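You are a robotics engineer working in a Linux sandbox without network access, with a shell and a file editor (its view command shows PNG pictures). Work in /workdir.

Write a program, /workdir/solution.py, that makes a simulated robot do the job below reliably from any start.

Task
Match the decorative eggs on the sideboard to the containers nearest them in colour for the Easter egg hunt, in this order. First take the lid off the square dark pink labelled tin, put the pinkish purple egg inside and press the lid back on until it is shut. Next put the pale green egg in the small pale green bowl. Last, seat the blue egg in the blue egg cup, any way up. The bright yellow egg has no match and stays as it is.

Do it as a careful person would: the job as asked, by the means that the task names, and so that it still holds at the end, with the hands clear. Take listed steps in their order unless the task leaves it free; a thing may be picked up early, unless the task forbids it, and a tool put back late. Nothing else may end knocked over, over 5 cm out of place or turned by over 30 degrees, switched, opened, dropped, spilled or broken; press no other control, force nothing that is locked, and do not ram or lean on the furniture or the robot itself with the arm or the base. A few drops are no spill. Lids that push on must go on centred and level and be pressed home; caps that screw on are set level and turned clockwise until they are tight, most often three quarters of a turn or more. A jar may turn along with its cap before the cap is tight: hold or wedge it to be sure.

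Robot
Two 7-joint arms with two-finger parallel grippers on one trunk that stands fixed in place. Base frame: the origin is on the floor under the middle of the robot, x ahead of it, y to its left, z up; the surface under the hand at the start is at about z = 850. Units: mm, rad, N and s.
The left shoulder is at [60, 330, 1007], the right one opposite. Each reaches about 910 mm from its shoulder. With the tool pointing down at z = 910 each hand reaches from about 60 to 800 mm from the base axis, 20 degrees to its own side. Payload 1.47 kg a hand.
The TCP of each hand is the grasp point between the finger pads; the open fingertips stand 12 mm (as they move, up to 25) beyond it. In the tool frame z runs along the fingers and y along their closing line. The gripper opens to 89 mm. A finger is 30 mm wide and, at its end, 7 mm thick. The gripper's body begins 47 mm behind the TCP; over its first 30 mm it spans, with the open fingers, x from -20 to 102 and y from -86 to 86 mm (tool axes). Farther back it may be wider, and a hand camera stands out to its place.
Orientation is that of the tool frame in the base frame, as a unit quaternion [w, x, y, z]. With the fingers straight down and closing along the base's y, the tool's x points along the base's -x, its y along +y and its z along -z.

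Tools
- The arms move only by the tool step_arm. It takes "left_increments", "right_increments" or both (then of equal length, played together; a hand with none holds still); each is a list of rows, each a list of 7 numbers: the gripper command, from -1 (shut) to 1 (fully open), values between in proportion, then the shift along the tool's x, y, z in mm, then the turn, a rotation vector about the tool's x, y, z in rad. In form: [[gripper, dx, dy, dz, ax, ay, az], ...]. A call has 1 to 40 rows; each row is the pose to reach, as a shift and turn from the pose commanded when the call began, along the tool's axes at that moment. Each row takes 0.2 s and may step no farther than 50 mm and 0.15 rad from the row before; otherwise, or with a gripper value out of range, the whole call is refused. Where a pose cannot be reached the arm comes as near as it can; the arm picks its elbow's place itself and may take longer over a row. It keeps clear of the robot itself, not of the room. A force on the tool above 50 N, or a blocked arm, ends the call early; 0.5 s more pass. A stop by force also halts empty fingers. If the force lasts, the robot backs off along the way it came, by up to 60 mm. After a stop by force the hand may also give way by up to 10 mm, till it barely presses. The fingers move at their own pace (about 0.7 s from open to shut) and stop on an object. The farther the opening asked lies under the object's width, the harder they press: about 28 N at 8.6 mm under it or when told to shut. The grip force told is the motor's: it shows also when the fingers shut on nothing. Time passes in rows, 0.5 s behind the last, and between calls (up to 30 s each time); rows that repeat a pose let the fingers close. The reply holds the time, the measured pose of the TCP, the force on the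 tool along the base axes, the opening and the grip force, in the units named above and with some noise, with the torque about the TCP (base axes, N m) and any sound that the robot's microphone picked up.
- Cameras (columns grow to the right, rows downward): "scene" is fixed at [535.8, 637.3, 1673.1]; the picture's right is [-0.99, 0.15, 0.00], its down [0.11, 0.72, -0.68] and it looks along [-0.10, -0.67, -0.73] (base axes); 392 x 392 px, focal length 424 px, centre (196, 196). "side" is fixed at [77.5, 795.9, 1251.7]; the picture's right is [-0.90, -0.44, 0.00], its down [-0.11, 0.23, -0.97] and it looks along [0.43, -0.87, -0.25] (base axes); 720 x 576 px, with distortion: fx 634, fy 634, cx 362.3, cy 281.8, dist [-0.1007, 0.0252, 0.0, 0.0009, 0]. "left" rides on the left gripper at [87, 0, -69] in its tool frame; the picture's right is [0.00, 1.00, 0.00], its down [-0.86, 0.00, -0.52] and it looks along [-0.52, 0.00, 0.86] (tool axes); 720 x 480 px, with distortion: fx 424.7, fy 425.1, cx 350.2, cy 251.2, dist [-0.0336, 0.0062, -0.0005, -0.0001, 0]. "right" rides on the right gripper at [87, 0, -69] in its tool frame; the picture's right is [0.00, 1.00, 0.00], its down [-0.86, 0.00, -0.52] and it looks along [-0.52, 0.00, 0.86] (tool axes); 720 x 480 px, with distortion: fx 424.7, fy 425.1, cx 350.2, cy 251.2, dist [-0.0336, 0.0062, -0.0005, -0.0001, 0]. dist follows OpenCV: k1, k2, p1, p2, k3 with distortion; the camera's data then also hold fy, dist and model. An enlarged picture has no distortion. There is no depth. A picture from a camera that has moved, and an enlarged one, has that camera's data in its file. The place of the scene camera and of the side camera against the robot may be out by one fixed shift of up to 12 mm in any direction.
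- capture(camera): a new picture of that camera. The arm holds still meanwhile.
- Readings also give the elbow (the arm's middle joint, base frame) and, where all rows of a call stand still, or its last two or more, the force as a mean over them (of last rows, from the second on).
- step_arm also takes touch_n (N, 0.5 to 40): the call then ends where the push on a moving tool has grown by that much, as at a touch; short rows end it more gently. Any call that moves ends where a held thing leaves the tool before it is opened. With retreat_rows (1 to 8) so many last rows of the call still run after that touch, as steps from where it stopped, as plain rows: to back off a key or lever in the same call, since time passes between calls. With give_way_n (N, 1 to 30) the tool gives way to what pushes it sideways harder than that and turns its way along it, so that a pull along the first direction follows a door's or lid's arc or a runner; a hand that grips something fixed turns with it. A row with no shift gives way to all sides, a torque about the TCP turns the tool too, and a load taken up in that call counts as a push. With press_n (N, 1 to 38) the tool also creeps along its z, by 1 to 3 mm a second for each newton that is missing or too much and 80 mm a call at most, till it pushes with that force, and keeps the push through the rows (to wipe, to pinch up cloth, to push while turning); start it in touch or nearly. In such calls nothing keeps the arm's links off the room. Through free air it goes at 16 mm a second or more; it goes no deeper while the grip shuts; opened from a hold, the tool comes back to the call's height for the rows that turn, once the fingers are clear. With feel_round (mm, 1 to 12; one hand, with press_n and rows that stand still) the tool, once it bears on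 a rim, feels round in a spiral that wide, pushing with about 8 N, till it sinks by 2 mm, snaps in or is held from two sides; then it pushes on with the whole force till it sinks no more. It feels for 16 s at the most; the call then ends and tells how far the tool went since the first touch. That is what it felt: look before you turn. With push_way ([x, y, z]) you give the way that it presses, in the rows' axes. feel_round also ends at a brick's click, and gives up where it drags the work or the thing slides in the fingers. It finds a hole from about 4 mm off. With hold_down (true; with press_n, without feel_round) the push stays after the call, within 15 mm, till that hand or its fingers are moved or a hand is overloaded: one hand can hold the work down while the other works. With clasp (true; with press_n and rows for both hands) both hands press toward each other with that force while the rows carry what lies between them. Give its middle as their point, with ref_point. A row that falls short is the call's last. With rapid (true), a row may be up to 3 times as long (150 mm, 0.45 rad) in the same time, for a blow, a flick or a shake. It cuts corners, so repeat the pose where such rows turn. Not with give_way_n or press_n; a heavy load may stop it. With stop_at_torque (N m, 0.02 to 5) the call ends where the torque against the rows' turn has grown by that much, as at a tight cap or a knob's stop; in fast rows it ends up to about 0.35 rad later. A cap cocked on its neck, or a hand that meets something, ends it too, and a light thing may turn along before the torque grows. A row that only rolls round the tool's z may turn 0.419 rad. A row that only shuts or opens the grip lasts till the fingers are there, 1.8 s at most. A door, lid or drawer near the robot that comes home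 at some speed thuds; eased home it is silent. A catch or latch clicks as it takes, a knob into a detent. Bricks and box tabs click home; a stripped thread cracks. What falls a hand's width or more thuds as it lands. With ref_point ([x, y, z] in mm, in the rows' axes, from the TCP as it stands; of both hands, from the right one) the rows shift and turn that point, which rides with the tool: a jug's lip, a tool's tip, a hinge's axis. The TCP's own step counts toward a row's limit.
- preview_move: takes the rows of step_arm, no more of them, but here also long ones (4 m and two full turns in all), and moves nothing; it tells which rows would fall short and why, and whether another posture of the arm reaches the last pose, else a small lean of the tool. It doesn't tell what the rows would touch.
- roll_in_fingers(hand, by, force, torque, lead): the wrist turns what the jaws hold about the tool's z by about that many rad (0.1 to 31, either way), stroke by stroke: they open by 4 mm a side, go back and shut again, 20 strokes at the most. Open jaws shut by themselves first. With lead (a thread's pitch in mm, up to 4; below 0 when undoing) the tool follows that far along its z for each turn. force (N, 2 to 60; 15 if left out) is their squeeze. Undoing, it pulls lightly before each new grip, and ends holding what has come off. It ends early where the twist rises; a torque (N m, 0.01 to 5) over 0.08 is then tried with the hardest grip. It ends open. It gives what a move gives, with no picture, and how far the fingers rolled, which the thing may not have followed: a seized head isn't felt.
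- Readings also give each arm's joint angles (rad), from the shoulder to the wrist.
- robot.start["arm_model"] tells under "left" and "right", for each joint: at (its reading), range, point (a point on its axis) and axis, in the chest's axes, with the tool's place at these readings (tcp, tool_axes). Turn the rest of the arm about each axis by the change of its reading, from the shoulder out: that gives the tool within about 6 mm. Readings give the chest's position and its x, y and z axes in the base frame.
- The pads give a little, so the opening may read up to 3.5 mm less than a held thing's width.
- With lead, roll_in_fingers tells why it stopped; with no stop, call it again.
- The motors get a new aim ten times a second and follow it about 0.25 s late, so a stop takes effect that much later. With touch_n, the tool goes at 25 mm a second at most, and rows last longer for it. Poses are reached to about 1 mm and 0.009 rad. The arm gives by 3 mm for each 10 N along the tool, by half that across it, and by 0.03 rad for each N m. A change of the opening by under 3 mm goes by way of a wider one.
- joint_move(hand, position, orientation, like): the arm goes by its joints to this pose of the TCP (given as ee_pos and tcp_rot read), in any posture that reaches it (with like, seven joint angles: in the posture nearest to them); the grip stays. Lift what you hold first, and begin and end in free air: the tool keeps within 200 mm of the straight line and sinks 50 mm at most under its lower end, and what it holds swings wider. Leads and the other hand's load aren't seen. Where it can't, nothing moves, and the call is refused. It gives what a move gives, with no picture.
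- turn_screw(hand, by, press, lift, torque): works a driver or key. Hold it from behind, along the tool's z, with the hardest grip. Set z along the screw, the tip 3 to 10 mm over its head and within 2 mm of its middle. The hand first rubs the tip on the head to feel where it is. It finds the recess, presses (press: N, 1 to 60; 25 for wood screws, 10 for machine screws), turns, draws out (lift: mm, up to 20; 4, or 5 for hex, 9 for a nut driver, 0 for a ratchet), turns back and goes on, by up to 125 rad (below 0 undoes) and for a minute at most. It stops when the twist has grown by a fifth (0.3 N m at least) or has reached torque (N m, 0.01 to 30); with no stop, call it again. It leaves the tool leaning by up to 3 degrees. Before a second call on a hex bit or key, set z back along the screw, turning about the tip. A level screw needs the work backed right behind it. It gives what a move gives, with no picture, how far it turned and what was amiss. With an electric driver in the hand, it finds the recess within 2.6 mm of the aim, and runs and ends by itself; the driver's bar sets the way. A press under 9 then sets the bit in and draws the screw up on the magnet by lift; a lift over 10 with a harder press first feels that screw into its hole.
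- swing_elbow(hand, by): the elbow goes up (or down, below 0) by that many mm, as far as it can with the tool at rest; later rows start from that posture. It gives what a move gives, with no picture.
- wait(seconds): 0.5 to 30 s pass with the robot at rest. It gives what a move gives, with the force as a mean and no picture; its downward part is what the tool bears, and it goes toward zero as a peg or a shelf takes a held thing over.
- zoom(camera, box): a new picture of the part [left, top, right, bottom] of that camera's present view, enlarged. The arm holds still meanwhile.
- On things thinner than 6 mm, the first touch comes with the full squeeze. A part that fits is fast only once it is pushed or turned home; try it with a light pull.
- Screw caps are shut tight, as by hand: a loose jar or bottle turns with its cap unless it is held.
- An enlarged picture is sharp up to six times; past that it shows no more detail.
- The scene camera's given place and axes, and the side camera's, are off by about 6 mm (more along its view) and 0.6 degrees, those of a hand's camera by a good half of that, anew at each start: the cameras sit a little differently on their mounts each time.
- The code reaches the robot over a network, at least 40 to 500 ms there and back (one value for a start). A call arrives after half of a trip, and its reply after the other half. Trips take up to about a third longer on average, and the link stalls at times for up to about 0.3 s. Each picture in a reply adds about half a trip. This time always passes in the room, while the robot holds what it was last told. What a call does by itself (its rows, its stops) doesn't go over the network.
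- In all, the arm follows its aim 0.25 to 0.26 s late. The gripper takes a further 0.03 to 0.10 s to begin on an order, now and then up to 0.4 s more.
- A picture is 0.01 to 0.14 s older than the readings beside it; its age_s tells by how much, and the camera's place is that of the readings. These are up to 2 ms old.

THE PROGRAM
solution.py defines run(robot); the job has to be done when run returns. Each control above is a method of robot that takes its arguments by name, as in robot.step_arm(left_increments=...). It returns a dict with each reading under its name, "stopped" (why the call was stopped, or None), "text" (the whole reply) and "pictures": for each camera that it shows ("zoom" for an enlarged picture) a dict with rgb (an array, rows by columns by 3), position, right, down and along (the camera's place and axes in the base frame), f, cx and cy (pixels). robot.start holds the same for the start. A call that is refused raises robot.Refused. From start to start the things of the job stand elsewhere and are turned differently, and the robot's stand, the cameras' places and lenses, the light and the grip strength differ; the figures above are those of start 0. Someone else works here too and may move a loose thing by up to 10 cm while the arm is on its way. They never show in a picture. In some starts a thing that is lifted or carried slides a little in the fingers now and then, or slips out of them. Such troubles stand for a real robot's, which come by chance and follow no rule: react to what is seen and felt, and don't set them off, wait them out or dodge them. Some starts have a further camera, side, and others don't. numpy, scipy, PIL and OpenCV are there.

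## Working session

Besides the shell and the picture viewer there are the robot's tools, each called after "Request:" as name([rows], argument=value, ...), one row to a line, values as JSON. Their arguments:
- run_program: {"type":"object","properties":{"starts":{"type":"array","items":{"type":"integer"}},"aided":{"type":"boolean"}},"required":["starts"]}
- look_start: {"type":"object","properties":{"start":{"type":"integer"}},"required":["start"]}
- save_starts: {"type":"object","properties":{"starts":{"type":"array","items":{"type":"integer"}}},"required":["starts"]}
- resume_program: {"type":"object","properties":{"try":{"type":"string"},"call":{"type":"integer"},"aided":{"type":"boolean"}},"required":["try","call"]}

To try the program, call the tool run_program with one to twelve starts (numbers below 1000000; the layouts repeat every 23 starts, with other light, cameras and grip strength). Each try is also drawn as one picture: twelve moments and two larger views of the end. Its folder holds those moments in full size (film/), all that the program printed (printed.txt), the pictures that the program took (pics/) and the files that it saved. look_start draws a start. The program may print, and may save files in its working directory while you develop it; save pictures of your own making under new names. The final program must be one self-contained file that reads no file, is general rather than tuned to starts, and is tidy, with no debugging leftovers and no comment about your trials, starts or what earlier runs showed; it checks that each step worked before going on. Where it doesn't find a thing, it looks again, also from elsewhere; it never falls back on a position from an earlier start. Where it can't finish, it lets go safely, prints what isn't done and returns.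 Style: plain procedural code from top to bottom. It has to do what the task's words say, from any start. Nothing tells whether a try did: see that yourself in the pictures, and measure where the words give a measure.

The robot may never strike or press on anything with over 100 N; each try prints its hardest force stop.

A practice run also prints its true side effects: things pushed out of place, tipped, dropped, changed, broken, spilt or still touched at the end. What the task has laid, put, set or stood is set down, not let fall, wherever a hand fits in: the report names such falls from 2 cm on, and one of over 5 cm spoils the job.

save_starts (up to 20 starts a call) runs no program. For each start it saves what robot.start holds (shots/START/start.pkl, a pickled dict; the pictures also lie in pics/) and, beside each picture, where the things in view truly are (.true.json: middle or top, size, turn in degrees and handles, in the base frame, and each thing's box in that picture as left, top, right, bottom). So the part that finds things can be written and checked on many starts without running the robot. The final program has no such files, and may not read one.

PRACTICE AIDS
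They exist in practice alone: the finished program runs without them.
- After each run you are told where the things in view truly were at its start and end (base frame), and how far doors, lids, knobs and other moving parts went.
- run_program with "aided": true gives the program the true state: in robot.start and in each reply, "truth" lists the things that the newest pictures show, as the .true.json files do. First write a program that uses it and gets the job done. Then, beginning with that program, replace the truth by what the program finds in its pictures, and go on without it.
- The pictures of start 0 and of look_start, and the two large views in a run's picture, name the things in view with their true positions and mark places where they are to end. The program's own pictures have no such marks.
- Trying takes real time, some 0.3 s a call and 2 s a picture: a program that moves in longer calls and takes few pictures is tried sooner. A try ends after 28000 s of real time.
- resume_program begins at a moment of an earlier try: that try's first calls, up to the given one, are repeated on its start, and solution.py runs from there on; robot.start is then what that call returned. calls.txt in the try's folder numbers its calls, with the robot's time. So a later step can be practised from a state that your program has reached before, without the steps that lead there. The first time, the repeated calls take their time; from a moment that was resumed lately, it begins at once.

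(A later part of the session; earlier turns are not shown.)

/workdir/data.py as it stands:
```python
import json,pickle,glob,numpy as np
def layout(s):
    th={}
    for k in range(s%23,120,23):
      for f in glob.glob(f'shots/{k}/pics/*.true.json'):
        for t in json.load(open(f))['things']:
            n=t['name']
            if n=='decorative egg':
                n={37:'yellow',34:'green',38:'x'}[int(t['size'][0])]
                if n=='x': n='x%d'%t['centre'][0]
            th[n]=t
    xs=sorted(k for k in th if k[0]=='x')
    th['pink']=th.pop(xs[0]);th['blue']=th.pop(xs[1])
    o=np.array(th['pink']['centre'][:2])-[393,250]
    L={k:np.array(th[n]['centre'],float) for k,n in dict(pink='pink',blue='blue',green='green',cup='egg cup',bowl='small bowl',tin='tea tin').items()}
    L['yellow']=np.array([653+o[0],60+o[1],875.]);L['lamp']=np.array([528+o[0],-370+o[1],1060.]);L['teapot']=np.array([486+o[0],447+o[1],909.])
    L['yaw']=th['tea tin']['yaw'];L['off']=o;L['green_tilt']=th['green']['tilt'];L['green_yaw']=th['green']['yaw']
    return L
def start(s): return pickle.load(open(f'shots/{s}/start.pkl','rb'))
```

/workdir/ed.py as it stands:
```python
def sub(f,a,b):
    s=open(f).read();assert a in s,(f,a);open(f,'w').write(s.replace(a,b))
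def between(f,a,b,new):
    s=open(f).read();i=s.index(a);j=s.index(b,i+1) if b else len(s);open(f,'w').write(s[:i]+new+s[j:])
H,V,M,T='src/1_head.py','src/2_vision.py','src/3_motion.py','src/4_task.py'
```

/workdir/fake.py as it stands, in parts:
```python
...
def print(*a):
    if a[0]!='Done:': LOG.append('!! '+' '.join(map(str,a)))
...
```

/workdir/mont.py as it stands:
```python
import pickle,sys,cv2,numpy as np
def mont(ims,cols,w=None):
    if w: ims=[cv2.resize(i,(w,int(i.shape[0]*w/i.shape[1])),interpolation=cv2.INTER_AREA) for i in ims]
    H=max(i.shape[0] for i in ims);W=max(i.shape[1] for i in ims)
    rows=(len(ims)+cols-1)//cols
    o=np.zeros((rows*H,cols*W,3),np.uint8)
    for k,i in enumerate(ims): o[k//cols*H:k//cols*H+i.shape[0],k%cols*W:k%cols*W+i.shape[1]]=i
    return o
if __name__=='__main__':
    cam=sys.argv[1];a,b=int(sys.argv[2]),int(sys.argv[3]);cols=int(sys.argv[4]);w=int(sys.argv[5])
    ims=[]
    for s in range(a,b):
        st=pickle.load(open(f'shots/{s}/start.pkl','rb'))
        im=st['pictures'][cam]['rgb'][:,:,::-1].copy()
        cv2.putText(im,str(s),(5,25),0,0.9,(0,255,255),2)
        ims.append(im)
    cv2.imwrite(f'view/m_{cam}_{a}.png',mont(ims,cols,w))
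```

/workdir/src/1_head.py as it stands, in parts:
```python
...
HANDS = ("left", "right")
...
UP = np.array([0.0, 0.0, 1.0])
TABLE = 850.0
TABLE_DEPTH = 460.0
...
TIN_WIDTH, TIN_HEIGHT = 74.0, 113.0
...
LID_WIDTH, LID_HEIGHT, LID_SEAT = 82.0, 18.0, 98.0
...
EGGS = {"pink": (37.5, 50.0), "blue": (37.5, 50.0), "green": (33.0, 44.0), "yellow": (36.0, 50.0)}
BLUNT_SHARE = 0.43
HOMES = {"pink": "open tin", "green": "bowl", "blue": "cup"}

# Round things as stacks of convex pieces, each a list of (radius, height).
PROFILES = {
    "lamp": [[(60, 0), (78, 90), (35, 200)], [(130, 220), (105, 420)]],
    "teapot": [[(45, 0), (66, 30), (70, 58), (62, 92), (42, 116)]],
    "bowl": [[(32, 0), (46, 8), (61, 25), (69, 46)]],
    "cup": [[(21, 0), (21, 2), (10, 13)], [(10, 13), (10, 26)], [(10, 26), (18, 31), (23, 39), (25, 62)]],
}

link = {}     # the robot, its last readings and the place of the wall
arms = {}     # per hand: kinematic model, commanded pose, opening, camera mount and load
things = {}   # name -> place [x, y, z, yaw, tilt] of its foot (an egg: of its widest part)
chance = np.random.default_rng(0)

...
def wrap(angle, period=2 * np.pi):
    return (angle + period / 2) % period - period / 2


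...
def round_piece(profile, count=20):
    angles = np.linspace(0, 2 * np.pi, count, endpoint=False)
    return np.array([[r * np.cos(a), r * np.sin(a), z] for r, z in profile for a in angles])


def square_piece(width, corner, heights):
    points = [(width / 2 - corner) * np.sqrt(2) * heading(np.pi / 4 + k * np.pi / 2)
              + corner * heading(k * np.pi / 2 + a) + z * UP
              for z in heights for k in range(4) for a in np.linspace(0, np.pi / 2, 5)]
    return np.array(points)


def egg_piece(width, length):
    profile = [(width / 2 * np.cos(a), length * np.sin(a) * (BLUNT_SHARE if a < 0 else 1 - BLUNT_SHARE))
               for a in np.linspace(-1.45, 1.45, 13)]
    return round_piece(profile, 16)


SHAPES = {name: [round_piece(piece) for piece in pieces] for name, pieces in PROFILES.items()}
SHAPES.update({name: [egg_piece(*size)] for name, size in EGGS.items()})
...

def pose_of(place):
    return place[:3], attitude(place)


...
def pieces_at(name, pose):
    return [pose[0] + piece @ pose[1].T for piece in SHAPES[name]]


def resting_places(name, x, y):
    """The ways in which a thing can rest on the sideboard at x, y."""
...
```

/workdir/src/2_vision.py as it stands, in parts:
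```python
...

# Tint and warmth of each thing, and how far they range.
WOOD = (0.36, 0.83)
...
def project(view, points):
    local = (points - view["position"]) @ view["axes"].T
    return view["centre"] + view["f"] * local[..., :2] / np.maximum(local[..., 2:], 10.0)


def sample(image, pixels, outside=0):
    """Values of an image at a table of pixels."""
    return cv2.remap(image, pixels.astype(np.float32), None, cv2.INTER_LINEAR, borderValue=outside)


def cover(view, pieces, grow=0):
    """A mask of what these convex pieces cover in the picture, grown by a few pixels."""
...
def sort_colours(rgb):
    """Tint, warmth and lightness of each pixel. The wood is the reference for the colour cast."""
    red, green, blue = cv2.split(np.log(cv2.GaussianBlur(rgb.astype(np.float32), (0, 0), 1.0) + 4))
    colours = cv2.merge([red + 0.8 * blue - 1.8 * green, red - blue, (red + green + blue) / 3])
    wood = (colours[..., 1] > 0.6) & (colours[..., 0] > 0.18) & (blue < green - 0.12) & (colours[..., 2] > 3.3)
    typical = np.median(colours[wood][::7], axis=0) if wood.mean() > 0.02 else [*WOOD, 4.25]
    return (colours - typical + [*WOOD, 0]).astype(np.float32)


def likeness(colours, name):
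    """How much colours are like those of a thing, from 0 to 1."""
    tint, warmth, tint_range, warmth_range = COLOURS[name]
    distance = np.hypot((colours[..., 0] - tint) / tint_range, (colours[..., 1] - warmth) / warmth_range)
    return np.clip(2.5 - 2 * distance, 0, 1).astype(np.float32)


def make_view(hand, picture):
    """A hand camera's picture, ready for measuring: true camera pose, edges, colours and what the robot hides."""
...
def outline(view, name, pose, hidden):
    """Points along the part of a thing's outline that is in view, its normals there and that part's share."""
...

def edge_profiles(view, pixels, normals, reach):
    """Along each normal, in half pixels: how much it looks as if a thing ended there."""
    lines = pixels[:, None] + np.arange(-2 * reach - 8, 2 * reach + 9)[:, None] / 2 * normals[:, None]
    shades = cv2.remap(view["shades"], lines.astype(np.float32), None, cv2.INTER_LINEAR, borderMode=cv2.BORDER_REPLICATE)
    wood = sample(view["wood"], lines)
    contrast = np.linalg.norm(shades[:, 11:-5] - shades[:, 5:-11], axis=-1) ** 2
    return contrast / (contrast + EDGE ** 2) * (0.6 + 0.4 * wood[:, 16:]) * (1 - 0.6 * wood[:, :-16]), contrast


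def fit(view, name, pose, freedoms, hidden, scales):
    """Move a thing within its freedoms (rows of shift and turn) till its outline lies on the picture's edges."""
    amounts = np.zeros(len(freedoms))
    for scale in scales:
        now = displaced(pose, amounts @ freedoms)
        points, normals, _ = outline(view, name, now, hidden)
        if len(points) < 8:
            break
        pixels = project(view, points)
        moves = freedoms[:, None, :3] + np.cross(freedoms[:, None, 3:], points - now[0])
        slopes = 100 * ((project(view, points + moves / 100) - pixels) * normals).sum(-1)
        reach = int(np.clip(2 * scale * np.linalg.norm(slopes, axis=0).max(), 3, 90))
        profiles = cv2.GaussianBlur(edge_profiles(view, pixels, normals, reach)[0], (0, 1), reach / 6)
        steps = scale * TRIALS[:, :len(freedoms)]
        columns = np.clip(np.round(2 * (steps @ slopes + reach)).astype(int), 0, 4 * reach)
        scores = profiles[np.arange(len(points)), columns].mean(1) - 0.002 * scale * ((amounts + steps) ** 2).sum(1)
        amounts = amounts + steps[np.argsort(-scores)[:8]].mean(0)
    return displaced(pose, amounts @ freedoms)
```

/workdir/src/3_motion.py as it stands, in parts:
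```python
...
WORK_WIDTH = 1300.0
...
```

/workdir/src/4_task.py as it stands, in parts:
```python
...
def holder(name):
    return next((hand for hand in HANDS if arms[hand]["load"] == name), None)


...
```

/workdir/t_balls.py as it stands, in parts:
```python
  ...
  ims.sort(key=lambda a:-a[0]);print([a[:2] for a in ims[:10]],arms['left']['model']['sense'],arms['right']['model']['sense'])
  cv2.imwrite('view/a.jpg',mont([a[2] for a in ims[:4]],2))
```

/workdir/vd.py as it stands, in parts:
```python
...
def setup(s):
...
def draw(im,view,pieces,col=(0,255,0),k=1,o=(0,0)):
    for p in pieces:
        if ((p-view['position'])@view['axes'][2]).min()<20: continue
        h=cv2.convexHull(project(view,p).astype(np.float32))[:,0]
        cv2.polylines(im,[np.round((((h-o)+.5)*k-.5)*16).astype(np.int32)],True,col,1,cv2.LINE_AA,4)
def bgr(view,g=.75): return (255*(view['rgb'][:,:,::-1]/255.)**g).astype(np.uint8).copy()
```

View /workdir/view/a.png

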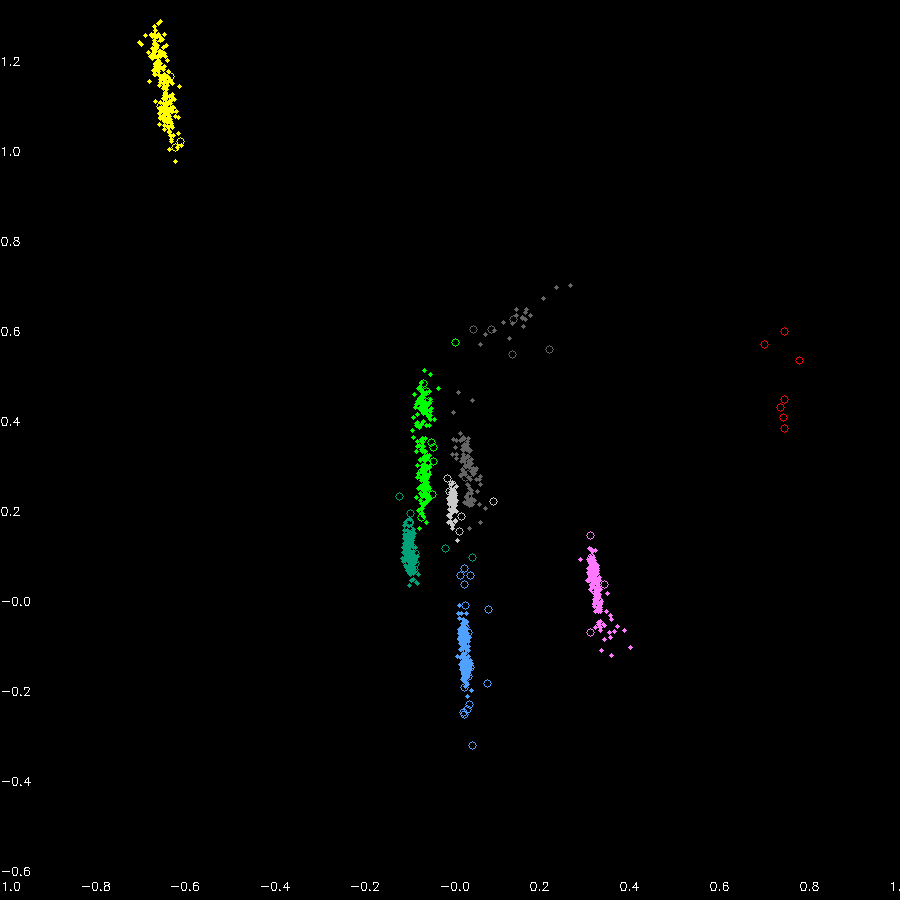

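```bash
cd /workdir && python3 - <<'E'
from ed import *
between(V,'# Tint and warmth of each thing','EDGE =','''# Tint and warmth of each thing, how far they range, and the share of the thing that shows them at the least.
COLOURS = {"wood": (0.36, 0.83, 0.14, 0.36, 1), "wall": (0.1, -0.04, 0.09, 0.18, 1),
           "lamp": (0.06, 0.42, 0.17, 0.4, 0.6), "teapot": (0.02, 0.25, 0.1, 0.28, 0.7),
           "bowl": (-0.08, 0.14, 0.11, 0.28, 0.7), "cup": (0.06, -1.1, 0.4, 0.8, 0.08),
           "shut tin": (0.78, 0.5, 0.28, 0.55, 0.5), "lid": (0.78, 0.5, 0.28, 0.55, 0.5),
           "open tin": (0.15, 0.15, 0.25, 0.4, 0.6), "pink": (0.34, 0.04, 0.13, 0.3, 0.7),
           "blue": (0.04, -0.12, 0.11, 0.3, 0.7), "green": (-0.05, 0.36, 0.11, 0.33, 0.7),
           "yellow": (-0.63, 1.2, 0.3, 0.6, 0.7)}
SEEN = 0.55
''')
sub(V,'''    typical = np.median(colours[wood][::7], axis=0) if wood.mean() > 0.02 else [*WOOD, 4.25]
    return (colours - typical + [*WOOD, 0]).astype(np.float32)
''','''    cast = np.median(colours[wood][::7], axis=0) - COLOURS["wood"][:2] if wood.mean() > 0.02 else 0
    return (colours - cast).astype(np.float32)
''')
sub(V,'''    colours = cv2.merge([red + 0.8 * blue - 1.8 * green, red - blue, (red + green + blue) / 3])
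    wood = (colours[..., 1] > 0.6) & (colours[..., 0] > 0.18) & (blue < green - 0.12) & (colours[..., 2] > 3.3)
''','''    colours = cv2.merge([red + 0.8 * blue - 1.8 * green, red - blue])
    wood = (colours[..., 0] > 0.18) & (colours[..., 1] > 0.6) & (blue < green - 0.12) & (green > 3.2)
''')
sub(V,'Tint, warmth and lightness of each pixel.','Tint and warmth of each pixel.')
sub(V,'warmth_range = COLOURS[name]','warmth_range, _ = COLOURS[name]')
sub(V,'(1 - 0.6 * wood[:, :-16]), contrast','(1 - 0.6 * wood[:, :-16])')
sub(V,'edge_profiles(view, pixels, normals, reach)[0]','edge_profiles(view, pixels, normals, reach)')
open(V,'a').write('''

def edge_support(view, name, pose, hidden):
    """How well a thing's outline lies on edges (0 to 1), and the share of it that is in view."""
    points, normals, share = outline(view, name, pose, hidden)
    if len(points) < 8:
        return 0.0, 0.0
    play = (3.0 if name in ("lamp", "teapot") else 0.8) * view["f"] / np.linalg.norm(pose[0] - view["position"])
    profiles = edge_profiles(view, project(view, points), normals, int(play + 0.9))
    return np.minimum(profiles.max(1) / 0.4, 1).mean() * 0.85 + 0.15 * profiles[:, profiles.shape[1] // 2].mean(), share


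def colour_shares(view, name, pose, hidden):
    """How much of a thing's own colour shows in its place and how much wood; of a tin, at its top."""
    pieces = pieces_at(name, pose)
    if name in TINS:
        pieces = [pieces[0][pieces[0][:, 2] > pose[0][2] + TIN_HEIGHT]]
    colours = view["colours"][cover(view, pieces) > hidden][::3]
    if len(colours) < 25:
        return 0.0, 0.0
    return min(1.0, likeness(colours, name).mean() / COLOURS[name][4]), likeness(colours, "wood").mean()


def best_place(view, name, places, hidden, least_share):
    """Fit a thing from each of these places on; the first has the benefit of the doubt. Gives quality and place."""
    size = min(np.ptp(SHAPES[name][0][:, 0]), 80) / 7
    freedoms = np.array([[size, 0, 0, 0, 0, 0], [0, size, 0, 0, 0, 0], [0, 0, 0, 0, 0, 0.2]])
    fits = []
    for k, place in enumerate(places):
        turns = name not in PROFILES and (name not in EGGS or place[4] > 1)
        pose = fit(view, name, pose_of(place), freedoms[:2 + turns], hidden, (1, 0.5, 0.2, 0.08))
        support, share = edge_support(view, name, pose, hidden)
        yaw = np.arctan2(-pose[1][0, 1], pose[1][1, 1])
        fits.append((support * min(1, share / least_share) ** 2 + 0.01 * (k == 0), np.array([*pose[0], yaw, place[4]])))
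    support, place = max(fits, key=lambda entry: entry[0])
    own, wood = colour_shares(view, name, pose_of(place), hidden)
    return support * own * np.clip(1.15 - 1.5 * wood, 0, 1), place


def likely_spots(view, name, hidden):
    """Where on the sideboard a thing may be, by colour alone."""
    shape = np.vstack(pieces_at(name, pose_of(resting_places(name, 0, 0)[0])))
    spacing = min(np.ptp(shape[:, 0]), 100) / 6
    xs = np.arange(link["wall"] - TABLE_DEPTH, link["wall"] - 10, spacing)
    ys = np.arange(-WORK_WIDTH / 2, WORK_WIDTH / 2, spacing)
    grid = np.stack(np.broadcast_arrays(xs[:, None], ys, 0), axis=-1)
    inner = 0.75 * shape[np.linspace(0, len(shape) - 1, 14).astype(int)] + 0.25 * shape.mean(0)
    evidence = (likeness(view["colours"], name) + 0.5 - 1.5 * view["wood"]) * (1 - hidden)
    evidence *= 0.5 + 0.5 * cover(view, [grid[::4, ::4].reshape(-1, 3) + TABLE * UP], 4)
    score = sum(sample(evidence, project(view, grid + point)) for point in inner) / len(inner)
    peaks = (score - 0.6 * cv2.blur(score, (13, 13))) * (score > 0.2)
    rows, columns = np.nonzero((peaks > 0.25) & (peaks == cv2.dilate(peaks, np.ones((7, 7)))))
    return [grid[rows[k], columns[k], :2] for k in np.argsort(-peaks[rows, columns])[:4]]


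def load_pose(view):
    (position, rotation), (offset, axes) = view["tool"], arms[view["hand"]]["hold"]
    return position + rotation @ offset, rotation @ axes


def hidden_for(view, name):
    """What the robot, its load and the other things hide of a thing."""
    pieces = [piece for other, place in things.items() if other not in forms(name)
              for piece in pieces_at(other, pose_of(place))]
    if arms[view["hand"]]["load"]:
        pieces += pieces_at(arms[view["hand"]]["load"], load_pose(view))
    return view["robot"] | cover(view, pieces, 3)


def forms(name):
    return TINS if name in TINS else (name,)


def remember(name, place):
    for form in forms(name):
        things.pop(form, None)
    things[name] = place
    placed.discard(name)


def recognise(view):
    """Bring the things' places up to date from a view. Gives the names of those that it shows."""
    seen = set()
    for name, place in list(things.items()):
        hidden = hidden_for(view, name)
        places = [place, *resting_places(name, *place[:2])] if name in EGGS else [place]
        if outline(view, name, pose_of(place), hidden)[2] > 0.15:
            quality, fitted = best_place(view, name, places, hidden, 0.45)
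            if quality > SEEN:
                seen.add(name)
                things[name] = fitted
            elif colour_shares(view, name, pose_of(place), hidden)[1] > 0.5:
                del things[name]
    held = [arms[hand]["load"] for hand in HANDS]
    wanted = [name for name in SHAPES if name not in held and not seen.intersection(forms(name))]
    while wanted:
        finds = []
        for name in wanted:
            hidden = hidden_for(view, name)
            for spot in likely_spots(view, name, hidden):
                quality, place = best_place(view, name, resting_places(name, *spot), hidden, 0.3 if name == "lamp" else 0.7)
                if quality > SEEN + 0.1 and (name != "lid" or "open tin" in things):
                    finds.append((quality, name, place))
        wanted, fresh = [], []
        for quality, name, place in sorted(finds, key=lambda entry: -entry[0]):
            if not seen.intersection(forms(name)):
                own = cover(view, pieces_at(name, pose_of(place)))
                if (own & cover(view, fresh)).sum() < 0.4 * own.sum():
                    remember(name, place)
                    seen.add(name)
                    fresh += pieces_at(name, pose_of(place))
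    return seen


def find_wall(views):
    """The x at which the sideboard's wood ends at the wall, or None."""
    xs = np.arange(500.0, 1000.0, 2.0)
    points = np.stack(np.broadcast_arrays(xs[:, None], np.arange(-400.0, 400.0, 5.0), TABLE), axis=-1)
    votes = sum((sample(view["wood"], project(view, points - [10, 0, 0]))
                 * sample(likeness(view["colours"], "wall") * (1 - view["robot"]), project(view, points + [10, 0, 0]))).sum(1)
                for view in views)
    return float(np.median(xs[votes > 0.7 * votes.max()])) if votes.max() >= 20 else None
''')
sub(H,'''chance = np''','''placed = set()   # the eggs that were set in their containers
chance = np''')
sub(H,'''HOMES = {''','''TINS = ("shut tin", "open tin")
HOMES = {''')
sub(H,'''"lamp": [[(60, 0), (78, 90), (35, 200)], [(130, 220), (105, 420)]],''','''"lamp": [[(56, 0), (70, 35), (76, 75), (70, 120), (35, 200)], [(130, 220), (105, 420)]],''')
E
cat > t_start.py <<'E'
exec(open('vd.py').read())
Q={}
_bp=best_place
def best_place(view,name,places,hidden,ls):
    q,p=_bp(view,name,places,hidden,ls);t=T.get(name)
    ok=t is not None and np.linalg.norm(t[:2]-p[:2])<(25 if name in('lamp','teapot') else 10)
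    Q.setdefault((name,ok),[]).append((round(float(q),2),S,view['hand'][0],round(ls,2)));return q,p
E={};t0=time.time();R=range(int(sys.argv[1]),int(sys.argv[2]))
for S in R:
    st=setup(S);T,w=TT[S%23];V=[make_view(h,st['pictures'][h]) for h in HANDS]
    link['wall']=find_wall(V);E.setdefault('wall',[]).append([link['wall']-w,0,0])
    for v in V: recognise(v)
    for n in T:
        if n not in things: print(S,'missing',n);continue
        e=things[n]-T[n];e[3]=np.degrees(wrap(e[3],np.pi/2 if 'tin' in n else np.pi));E.setdefault(n,[]).append([*e[:2],e[3]*(abs(e[4])<1)])
        if np.hypot(*e[:2])>(15 if n in('lamp','teapot') else 9): print(S,'off',n,e)
        elif abs(e[4])>1: print(S,'pose',n,e)
    for n in things:
        if n not in T: print(S,'extra',n,things[n])
print((time.time()-t0)/len(R))
for n in E: print(n,np.mean(E[n],0),np.std(E[n],0),np.abs(E[n]).max(0))
for k in sorted(Q): print(k,len(Q[k]),np.percentile([q[0] for q in Q[k]],[10,50,90]),sorted(Q[k],reverse=not k[1])[:4])
E
export OMP_NUM_THREADS=1; time python3 t_start.py 0 23
```

```text
2 missing teapot
2 missing green
3 missing lamp
4 missing lamp
5 missing lamp
5 off teapot [  33.55 -812.48    0.      0.      0.  ]
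5 pose yellow [ 7.79  2.84 -3.5  35.82  1.57]
6 missing lamp
7 missing lamp
12 pose yellow [ 2.57  1.06 -3.5  -2.5   1.57]
15 missing lamp
16 missing lamp
1.6628501518912937
wall [-0.39  0.    0.  ] [2.1 0.  0. ] [4. 0. 0.]
lamp [-0.49 -0.43  0.  ] [1.45 1.3  0.  ] [4.06 2.41 0.  ]
teapot [  4.47 -34.01   0.  ] [  6.62 169.89   0.  ] [ 33.55 812.48   0.  ]
bowl [-2.17 -0.66  0.  ] [1.92 1.55 0.  ] [5.84 3.72 0.  ]
cup [ 0.28 -0.49  0.  ] [1.31 1.06 0.  ] [3.04 2.89 0.  ]
shut tin [ 0.   -0.72  0.5 ] [1.22 0.84 0.94] [3.6  2.21 2.73]
pink [ 0.21 -2.   -0.29] [1.49 1.58 1.84] [3.45 6.01 5.21]
blue [-0.12 -1.25  0.86] [1.4  1.25 0.89] [3.27 4.16 3.36]
yellow [ 0.18 -0.65  0.  ] [2.35 1.84 0.  ] [7.79 4.49 0.  ]
green [-0.11 -0.31  0.  ] [1.57 1.27 0.  ] [3.79 2.99 0.  ]
('blue', np.False_) 38 [0.22 0.42 0.57] [(0.62, 18, 'l', 0.7), (0.6, 6, 'l', 0.7), (0.59, 14, 'l', 0.7), (0.58, 5, 'l', 0.7)]
('blue', np.True_) 77 [0.99 0.99 1.  ] [(0.98, 3, 'l', 0.7), (0.98, 7, 'l', 0.7), (0.98, 7, 'l', 0.7), (0.99, 0, 'l', 0.7)]
('bowl', np.False_) 47 [0.   0.23 0.52] [(0.63, 9, 'l', 0.7), (0.6, 10, 'l', 0.7), (0.6, 3, 'l', 0.7), (0.53, 19, 'l', 0.7)]
('bowl', np.True_) 45 [0.97 0.99 1.  ] [(0.11, 4, 'r', 0.45), (0.88, 22, 'r', 0.45), (0.92, 5, 'r', 0.45), (0.94, 0, 'r', 0.45)]
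('cup', np.False_) 80 [0.   0.   0.09] [(0.19, 3, 'l', 0.7), (0.14, 10, 'l', 0.7), (0.11, 21, 'l', 0.7), (0.11, 0, 'l', 0.7)]
('cup', np.True_) 44 [0.97 0.99 0.99] [(0.07, 20, 'l', 0.7), (0.65, 16, 'l', 0.7), (0.74, 17, 'r', 0.7), (0.79, 19, 'l', 0.7)]
('green', np.False_) 86 [0.21 0.47 0.79] [(0.88, 22, 'l', 0.7), (0.86, 7, 'l', 0.7), (0.83, 6, 'l', 0.7), (0.81, 13, 'l', 0.7)]
('green', np.True_) 44 [0.98 1.   1.  ] [(0.54, 22, 'l', 0.7), (0.97, 12, 'l', 0.7), (0.98, 9, 'l', 0.7), (0.98, 10, 'l', 0.7)]
('lamp', np.False_) 112 [0.   0.07 0.29] [(0.53, 14, 'l', 0.3), (0.5, 6, 'l', 0.3), (0.45, 1, 'l', 0.3), (0.44, 7, 'l', 0.3)]
('lamp', np.True_) 21 [0.45 0.93 0.97] [(0.37, 5, 'r', 0.3), (0.39, 4, 'r', 0.3), (0.45, 3, 'r', 0.3), (0.46, 15, 'r', 0.3)]
('lid', False) 152 [0.   0.   0.61] [(0.9, 8, 'l', 0.7), (0.81, 19, 'l', 0.7), (0.81, 11, 'l', 0.7), (0.78, 6, 'l', 0.7)]
('open tin', False) 120 [0.   0.28 0.44] [(0.52, 6, 'l', 0.7), (0.52, 1, 'l', 0.7), (0.51, 7, 'l', 0.7), (0.5, 3, 'l', 0.7)]
('pink', np.False_) 54 [0.   0.01 0.05] [(0.23, 4, 'l', 0.7), (0.18, 2, 'l', 0.7), (0.11, 2, 'l', 0.7), (0.07, 14, 'l', 0.7)]
('pink', np.True_) 83 [0.97 0.99 0.99] [(0.1, 6, 'r', 0.7), (0.24, 6, 'r', 0.45), (0.8, 19, 'l', 0.7), (0.96, 3, 'l', 0.7)]
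('shut tin', np.False_) 76 [0. 0. 0.] [(0.37, 2, 'r', 0.7), (0.27, 8, 'l', 0.7), (0.11, 18, 'l', 0.7), (0.06, 12, 'l', 0.7)]
('shut tin', np.True_) 41 [0.88 0.95 0.97] [(0.42, 3, 'l', 0.7), (0.65, 2, 'l', 0.7), (0.72, 9, 'l', 0.7), (0.79, 14, 'l', 0.7)]
('teapot', np.False_) 94 [0.01 0.11 0.54] [(0.66, 8, 'r', 0.7), (0.66, 5, 'r', 0.7), (0.64, 7, 'r', 0.7), (0.63, 11, 'r', 0.7)]
('teapot', np.True_) 23 [0.74 0.9  0.91] [(0.46, 2, 'l', 0.7), (0.68, 9, 'l', 0.7), (0.73, 3, 'l', 0.7), (0.77, 10, 'l', 0.7)]
('yellow', np.False_) 70 [0. 0. 0.] [(0.94, 5, 'l', 0.7), (0.0, 22, 'l', 0.7), (0.0, 22, 'l', 0.7), (0.0, 22, 'l', 0.7)]
('yellow', np.True_) 48 [0.97 0.98 0.99] [(0.63, 12, 'r', 0.45), (0.97, 3, 'l', 0.7), (0.97, 3, 'l', 0.7), (0.97, 4, 'l', 0.7)]
real	0m38.581s
user	0m38.469s
sys	0m0.180s
```

```bash
cd /workdir && python3 - <<'E'
from ed import *
between(V,'    held = [arms[hand]["load"] for hand in HANDS]','def find_wall','''    for name in SHAPES:
        if not (holder(name) or seen.intersection(forms(name)) or name == "lid" and "shut tin" in things):
            hidden = hidden_for(view, name)
            for spot in likely_spots(view, name, hidden):
                quality, place = best_place(view, name, resting_places(name, *spot), hidden, 0.7)
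                if quality > FOUND:
                    remember(name, place)
                    seen.add(name)
                    break
    return seen


''')
sub(V,'SEEN = 0.55','SEEN, FOUND = 0.5, 0.66')
sub(V,'profiles.max(1) / 0.4','profiles.max(1) / 0.65')
sub(V,'min(1, share / least_share) ** 2','min(1, share / least_share * (5 if name == "lamp" else 1)) ** 2')
between(H,'PROFILES = {','link = {}','''PROFILES = {
    "bowl": [[(32, 0), (46, 8), (61, 25), (69, 46)]],
    "lamp": [[(56, 0), (70, 35), (76, 75), (70, 120), (35, 200)], [(130, 220), (105, 420)]],
    "teapot": [[(45, 0), (66, 30), (70, 58), (62, 92), (42, 116)]],
    "cup": [[(21, 0), (21, 2), (10, 13)], [(10, 13), (10, 26)], [(10, 26), (18, 31), (23, 39), (25, 62)]],
}

''')
between(H,'SHAPES = {','def pose_of','''# What shows of each thing, as convex pieces; the larger things come first.
LID_SHAPE = np.vstack([square_piece(75.2, 14, [0.5, 17]), square_piece(72.5, 13, [18.5])])
TIN_SHAPE = square_piece(73, 12, [0, LID_SEAT])
SHAPES = {**{name: [round_piece(piece) for piece in pieces] for name, pieces in PROFILES.items()},
          "shut tin": [np.vstack([TIN_SHAPE, LID_SHAPE + (LID_SEAT + 1) * UP])],
          "open tin": [np.vstack([TIN_SHAPE, square_piece(71.5, 12, [TIN_HEIGHT + 1.5])])],
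          "lid": [LID_SHAPE], **{name: [egg_piece(*size)] for name, size in EGGS.items()}}


''')
E
export OMP_NUM_THREADS=1; python3 t_start.py 0 50 > /tmp/a.txt & python3 t_start.py 50 100 > /tmp/b.txt; wait; cat /tmp/a.txt /tmp/b.txt | sed 's/np.//g'
```

```text
2 missing teapot
3 missing lamp
4 missing lamp
5 missing lamp
6 missing lamp
7 missing lamp
8 missing shut tin
8 extra lid [ 461.1  -203.34  850.      0.65    0.  ]
12 pose yellow [ 2.57  1.06 -3.5  -2.5   1.57]
15 missing lamp
16 missing lamp
19 pose pink [  0.64  -6.23   3.5  -90.    -1.57]
23 pose pink [  2.38  -2.     3.5  -90.    -1.57]
25 missing teapot
26 missing lamp
27 missing lamp
28 missing lamp
31 missing lamp
37 missing lamp
40 missing cup
42 missing lamp
43 missing lamp
45 missing lamp
47 missing shut tin
47 pose pink [ -0.36  -6.85   3.5  -90.    -1.57]
47 extra lid [373.2  -89.02 850.    -0.04   0.  ]
48 missing teapot
48 missing green
49 missing lamp
49 pose pink [ -0.09  -4.76   3.5  -90.    -1.57]
0.735270037651062
wall [-0.74  0.    0.  ] [2.27 0.   0.  ] [8. 0. 0.]
lamp [-0.49 -0.41  0.  ] [1.48 1.31 0.  ] [4.06 2.85 0.  ]
teapot [2.8  3.26 0.  ] [1.85 2.12 0.  ] [7.38 7.11 0.  ]
bowl [-2.29 -0.7   0.  ] [2.03 1.82 0.  ] [5.84 4.6  0.  ]
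cup [ 0.27 -0.43  0.  ] [1.34 1.09 0.  ] [4.19 2.89 0.  ]
shut tin [-0.06 -0.55  0.36] [1.25 0.76 0.87] [3.6  2.21 2.73]
pink [ 0.04 -1.69 -0.37] [1.59 2.29 5.55] [ 5.17  7.42 30.64]
blue [-0.14 -0.61  0.89] [1.4  2.08 0.83] [3.27 4.86 3.03]
yellow [-0.48 -0.74  0.  ] [1.86 1.55 0.  ] [4.17 4.49 0.  ]
green [-0.17 -0.22  0.51] [1.74 1.17 2.49] [ 3.79  2.99 13.46]
('blue', False_) 1 [0.17 0.17 0.17] [(0.17, 3, 'l', 0.7)]
('blue', True_) 100 [0.99 0.99 1.  ] [(0.98, 7, 'l', 0.7), (0.98, 40, 'l', 0.7), (0.98, 41, 'l', 0.7), (0.98, 42, 'l', 0.7)]
('bowl', False_) 13 [0.06 0.46 0.52] [(1.0, 31, 'l', 0.7), (0.53, 29, 'l', 0.7), (0.49, 21, 'l', 0.7), (0.48, 33, 'l', 0.7)]
('bowl', True_) 98 [0.92 0.98 1.  ] [(0.11, 4, 'r', 0.45), (0.2, 39, 'r', 0.7), (0.48, 39, 'r', 0.45), (0.59, 37, 'r', 0.45)]
('cup', False_) 29 [0.   0.   0.09] [(0.12, 42, 'l', 0.7), (0.11, 40, 'l', 0.7), (0.11, 21, 'l', 0.7), (0.09, 44, 'l', 0.7)]
('cup', True_) 96 [0.79 0.98 0.99] [(0.07, 20, 'l', 0.7), (0.6, 40, 'r', 0.7), (0.65, 16, 'l', 0.7), (0.66, 42, 'l', 0.7)]
('green', False_) 34 [0.   0.37 0.87] [(0.94, 35, 'l', 0.7), (0.94, 27, 'l', 0.7), (0.93, 28, 'l', 0.7), (0.88, 5, 'l', 0.7)]
('green', True_) 86 [0.98 1.   1.  ] [(0.38, 37, 'l', 0.7), (0.64, 48, 'l', 0.7), (0.87, 25, 'l', 0.7), (0.89, 2, 'l', 0.7)]
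('lamp', False_) 157 [0.   0.03 0.4 ] [(0.62, 23, 'l', 0.7), (0.57, 40, 'l', 0.7), (0.55, 47, 'l', 0.7), (0.53, 3, 'l', 0.7)]
('lamp', True_) 48 [0.39 0.9  0.97] [(0.25, 31, 'r', 0.7), (0.32, 5, 'r', 0.7), (0.35, 4, 'r', 0.7), (0.38, 26, 'r', 0.7)]
('lid', False) 34 [0.   0.27 0.59] [(0.81, 8, 'l', 0.7), (0.69, 47, 'l', 0.7), (0.62, 41, 'l', 0.7), (0.59, 32, 'l', 0.7)]
('open tin', False) 100 [0.   0.03 0.19] [(0.39, 48, 'l', 0.7), (0.37, 25, 'l', 0.7), (0.35, 2, 'l', 0.7), (0.25, 45, 'l', 0.7)]
('pink', False_) 24 [0.   0.   0.01] [(0.01, 40, 'r', 0.7), (0.01, 34, 'r', 0.7), (0.01, 25, 'r', 0.7), (0.01, 3, 'r', 0.7)]
('pink', True_) 88 [0.96 0.99 0.99] [(0.01, 46, 'r', 0.7), (0.09, 6, 'r', 0.7), (0.23, 6, 'r', 0.45), (0.76, 19, 'l', 0.7)]
('shut tin', False_) 16 [0.   0.11 0.35] [(0.45, 2, 'r', 0.7), (0.37, 25, 'r', 0.7), (0.34, 45, 'l', 0.7), (0.32, 48, 'r', 0.7)]
('shut tin', True_) 87 [0.62 0.88 0.93] [(0.24, 8, 'r', 0.7), (0.37, 26, 'l', 0.7), (0.39, 3, 'l', 0.7), (0.4, 38, 'l', 0.7)]
('teapot', False_) 40 [0.   0.03 0.5 ] [(0.64, 5, 'r', 0.7), (0.63, 7, 'r', 0.7), (0.61, 31, 'r', 0.7), (0.53, 16, 'r', 0.7)]
('teapot', True_) 50 [0.72 0.88 0.89] [(0.46, 2, 'l', 0.7), (0.53, 25, 'l', 0.7), (0.55, 48, 'l', 0.7), (0.67, 9, 'l', 0.7)]
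('yellow', False_) 4 [0.   0.   0.64] [(0.92, 31, 'l', 0.7), (0.0, 34, 'r', 0.7), (0.0, 9, 'r', 0.7), (0.0, 9, 'r', 0.7)]
('yellow', True_) 99 [0.94 0.97 0.99] [(0.13, 34, 'r', 0.7), (0.4, 34, 'r', 0.45), (0.58, 12, 'r', 0.45), (0.91, 31, 'r', 0.45)]
51 missing lamp
51 missing teapot
52 missing shut tin
52 extra lid [ 462.86 -209.06  850.      1.08    0.  ]
54 missing lamp
54 missing shut tin
54 extra lid [ 462.45 -204.5   850.      0.65    0.  ]
56 missing lamp
57 pose yellow [ 2.69 -3.01 -3.5  10.06  1.57]
58 missing shut tin
58 extra lid [ 347.51 -210.67  850.      0.69    0.  ]
61 missing lamp
63 pose pink [  0.98  -5.8    3.5  -90.    -1.57]
64 missing lamp
64 missing shut tin
64 extra lid [ 417.23 -146.51  850.     -0.33    0.  ]
65 missing lamp
66 missing lamp
71 missing lamp
71 off green [-261.73  424.31    0.5    70.92    0.  ]
72 missing lamp
75 missing lamp
77 missing lamp
81 missing lamp
82 off bowl [-9.62 -4.2   0.    0.    0.  ]
83 missing lamp
84 missing lamp
85 missing lamp
86 missing lamp
88 missing lamp
88 missing cup
89 missing lamp
90 missing lamp
91 missing lamp
92 missing lamp
93 missing shut tin
93 extra lid [372.44 -85.43 850.     0.01   0.  ]
94 missing lamp
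94 missing green
96 missing lamp
96 off teapot [  33.96 -812.22    0.      0.      0.  ]
97 missing lamp
97 off teapot [  36.87 -813.06    0.      0.      0.  ]
99 missing lamp
99 off green [  8.96  -2.47  -2.5  -28.73   1.57]
0.7563311052322388
wall [-0.88  0.    0.  ] [1.98 0.   0.  ] [7. 0. 0.]
lamp [-0.85 -0.25  0.  ] [1.72 1.84 0.  ] [4.68 4.45 0.  ]
teapot [  4.07 -29.88   0.  ] [  6.56 161.48   0.  ] [ 36.87 813.06   0.  ]
bowl [-3.05 -0.79  0.  ] [2.16 2.09 0.  ] [9.62 5.21 0.  ]
cup [-0.14 -0.32  0.  ] [1.63 1.36 0.  ] [4.73 5.58 0.  ]
shut tin [-0.48 -0.47  0.29] [1.39 0.85 0.84] [4.76 2.17 3.37]
pink [-0.2  -1.13 -2.74] [1.68 2.12 9.15] [ 4.47  5.8  31.56]
blue [-0.47 -0.79  0.52] [1.61 1.66 1.  ] [4.83 4.48 2.91]
yellow [-0.75 -0.52  0.  ] [2.33 1.45 0.  ] [7.17 3.73 0.  ]
green [-5.67  8.42  1.45] [37.03 60.04 10.03] [261.73 424.31  70.92]
('blue', True_) 100 [0.99 0.99 1.  ] [(0.97, 88, 'l', 0.7), (0.99, 50, 'l', 0.7), (0.99, 51, 'l', 0.7), (0.99, 52, 'l', 0.7)]
('bowl', False_) 15 [0.   0.12 0.48] [(1.0, 82, 'r', 0.45), (0.48, 59, 'l', 0.7), (0.47, 74, 'l', 0.7), (0.46, 86, 'l', 0.7)]
('bowl', True_) 101 [0.79 0.98 1.  ] [(0.11, 51, 'r', 0.45), (0.17, 53, 'r', 0.7), (0.17, 75, 'r', 0.7), (0.18, 73, 'r', 0.7)]
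('cup', False_) 28 [0.   0.   0.11] [(0.3, 88, 'r', 0.7), (0.24, 69, 'l', 0.7), (0.12, 88, 'l', 0.7), (0.11, 65, 'l', 0.7)]
('cup', True_) 95 [0.94 0.98 1.  ] [(0.29, 94, 'l', 0.7), (0.54, 66, 'l', 0.7), (0.73, 67, 'r', 0.45), (0.78, 63, 'r', 0.7)]
('green', False_) 32 [0.   0.39 0.9 ] [(0.92, 97, 'l', 0.7), (0.91, 76, 'l', 0.7), (0.91, 64, 'l', 0.7), (0.9, 54, 'l', 0.7)]
('green', True_) 90 [0.95 1.   1.  ] [(0.0, 52, 'r', 0.45), (0.0, 52, 'r', 0.7), (0.14, 75, 'r', 0.7), (0.2, 75, 'r', 0.45)]
('lamp', False_) 176 [0.   0.03 0.29] [(0.63, 83, 'l', 0.7), (0.51, 80, 'l', 0.7), (0.47, 54, 'l', 0.7), (0.46, 62, 'l', 0.7)]
('lamp', True_) 44 [0.33 0.87 0.96] [(0.3, 77, 'r', 0.7), (0.31, 96, 'r', 0.7), (0.32, 75, 'r', 0.7), (0.32, 90, 'r', 0.7)]
('lid', False) 39 [0.03 0.3  0.67] [(0.76, 54, 'l', 0.7), (0.74, 52, 'l', 0.7), (0.7, 58, 'l', 0.7), (0.68, 64, 'l', 0.7)]
('open tin', False) 124 [0.   0.03 0.18] [(0.3, 54, 'r', 0.7), (0.29, 64, 'r', 0.7), (0.27, 54, 'r', 0.7), (0.24, 91, 'l', 0.7)]
('pink', False_) 25 [0.   0.   0.01] [(0.02, 88, 'r', 0.7), (0.01, 93, 'r', 0.7), (0.01, 88, 'r', 0.7), (0.01, 78, 'r', 0.7)]
('pink', True_) 92 [0.94 0.99 0.99] [(0.06, 90, 'r', 0.7), (0.19, 87, 'r', 0.7), (0.44, 87, 'r', 0.45), (0.57, 95, 'r', 0.45)]
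('shut tin', False_) 26 [0.   0.11 0.35] [(0.44, 92, 'l', 0.7), (0.43, 93, 'l', 0.7), (0.4, 91, 'l', 0.7), (0.31, 72, 'l', 0.7)]
('shut tin', True_) 85 [0.55 0.88 0.92] [(0.0, 63, 'l', 0.7), (0.4, 64, 'l', 0.7), (0.41, 83, 'l', 0.7), (0.43, 52, 'r', 0.7)]
('teapot', False_) 51 [0.   0.06 0.56] [(0.71, 97, 'r', 0.7), (0.71, 96, 'r', 0.7), (0.66, 77, 'r', 0.7), (0.6, 91, 'r', 0.7)]
('teapot', True_) 52 [0.77 0.87 0.89] [(0.14, 98, 'r', 0.7), (0.4, 98, 'r', 0.45), (0.52, 51, 'l', 0.7), (0.74, 88, 'l', 0.7)]
('yellow', False_) 2 [0. 0. 0.] [(0.0, 70, 'r', 0.7), (0.0, 70, 'r', 0.7)]
('yellow', True_) 100 [0.94 0.97 0.99] [(0.18, 70, 'r', 0.7), (0.44, 70, 'r', 0.45), (0.9, 57, 'r', 0.45), (0.91, 61, 'l', 0.7)]
```

```bash
cd /workdir && cat > t_show.py <<'E'
exec(open('vd.py').read())
ims=[]
for a in sys.argv[1:]:
    S,h=int(a[:-1]),{'l':'left','r':'right'}[a[-1]]
    st=setup(S);link['wall']=TT[S%23][1];v=make_view(h,st['pictures'][h]);recognise(v);im=bgr(v)
    for n,p in TT[S%23][0].items():
        if n not in things or np.linalg.norm(things[n][:2]-p[:2])>9: draw(im,v,pieces_at(n,pose_of(p)),(0,0,255))
    for n,p in things.items(): draw(im,v,pieces_at(n,pose_of(p)))
    cv2.putText(im,a,(5,25),0,.9,(0,255,255),2);ims.append(im)
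cv2.imwrite('view/a.jpg',mont(ims,3,640),[1,90])
E
python3 t_show.py 3r 5r 8r 52r 35l 71l 40r 88r 96r
```

```text
(no output)
```

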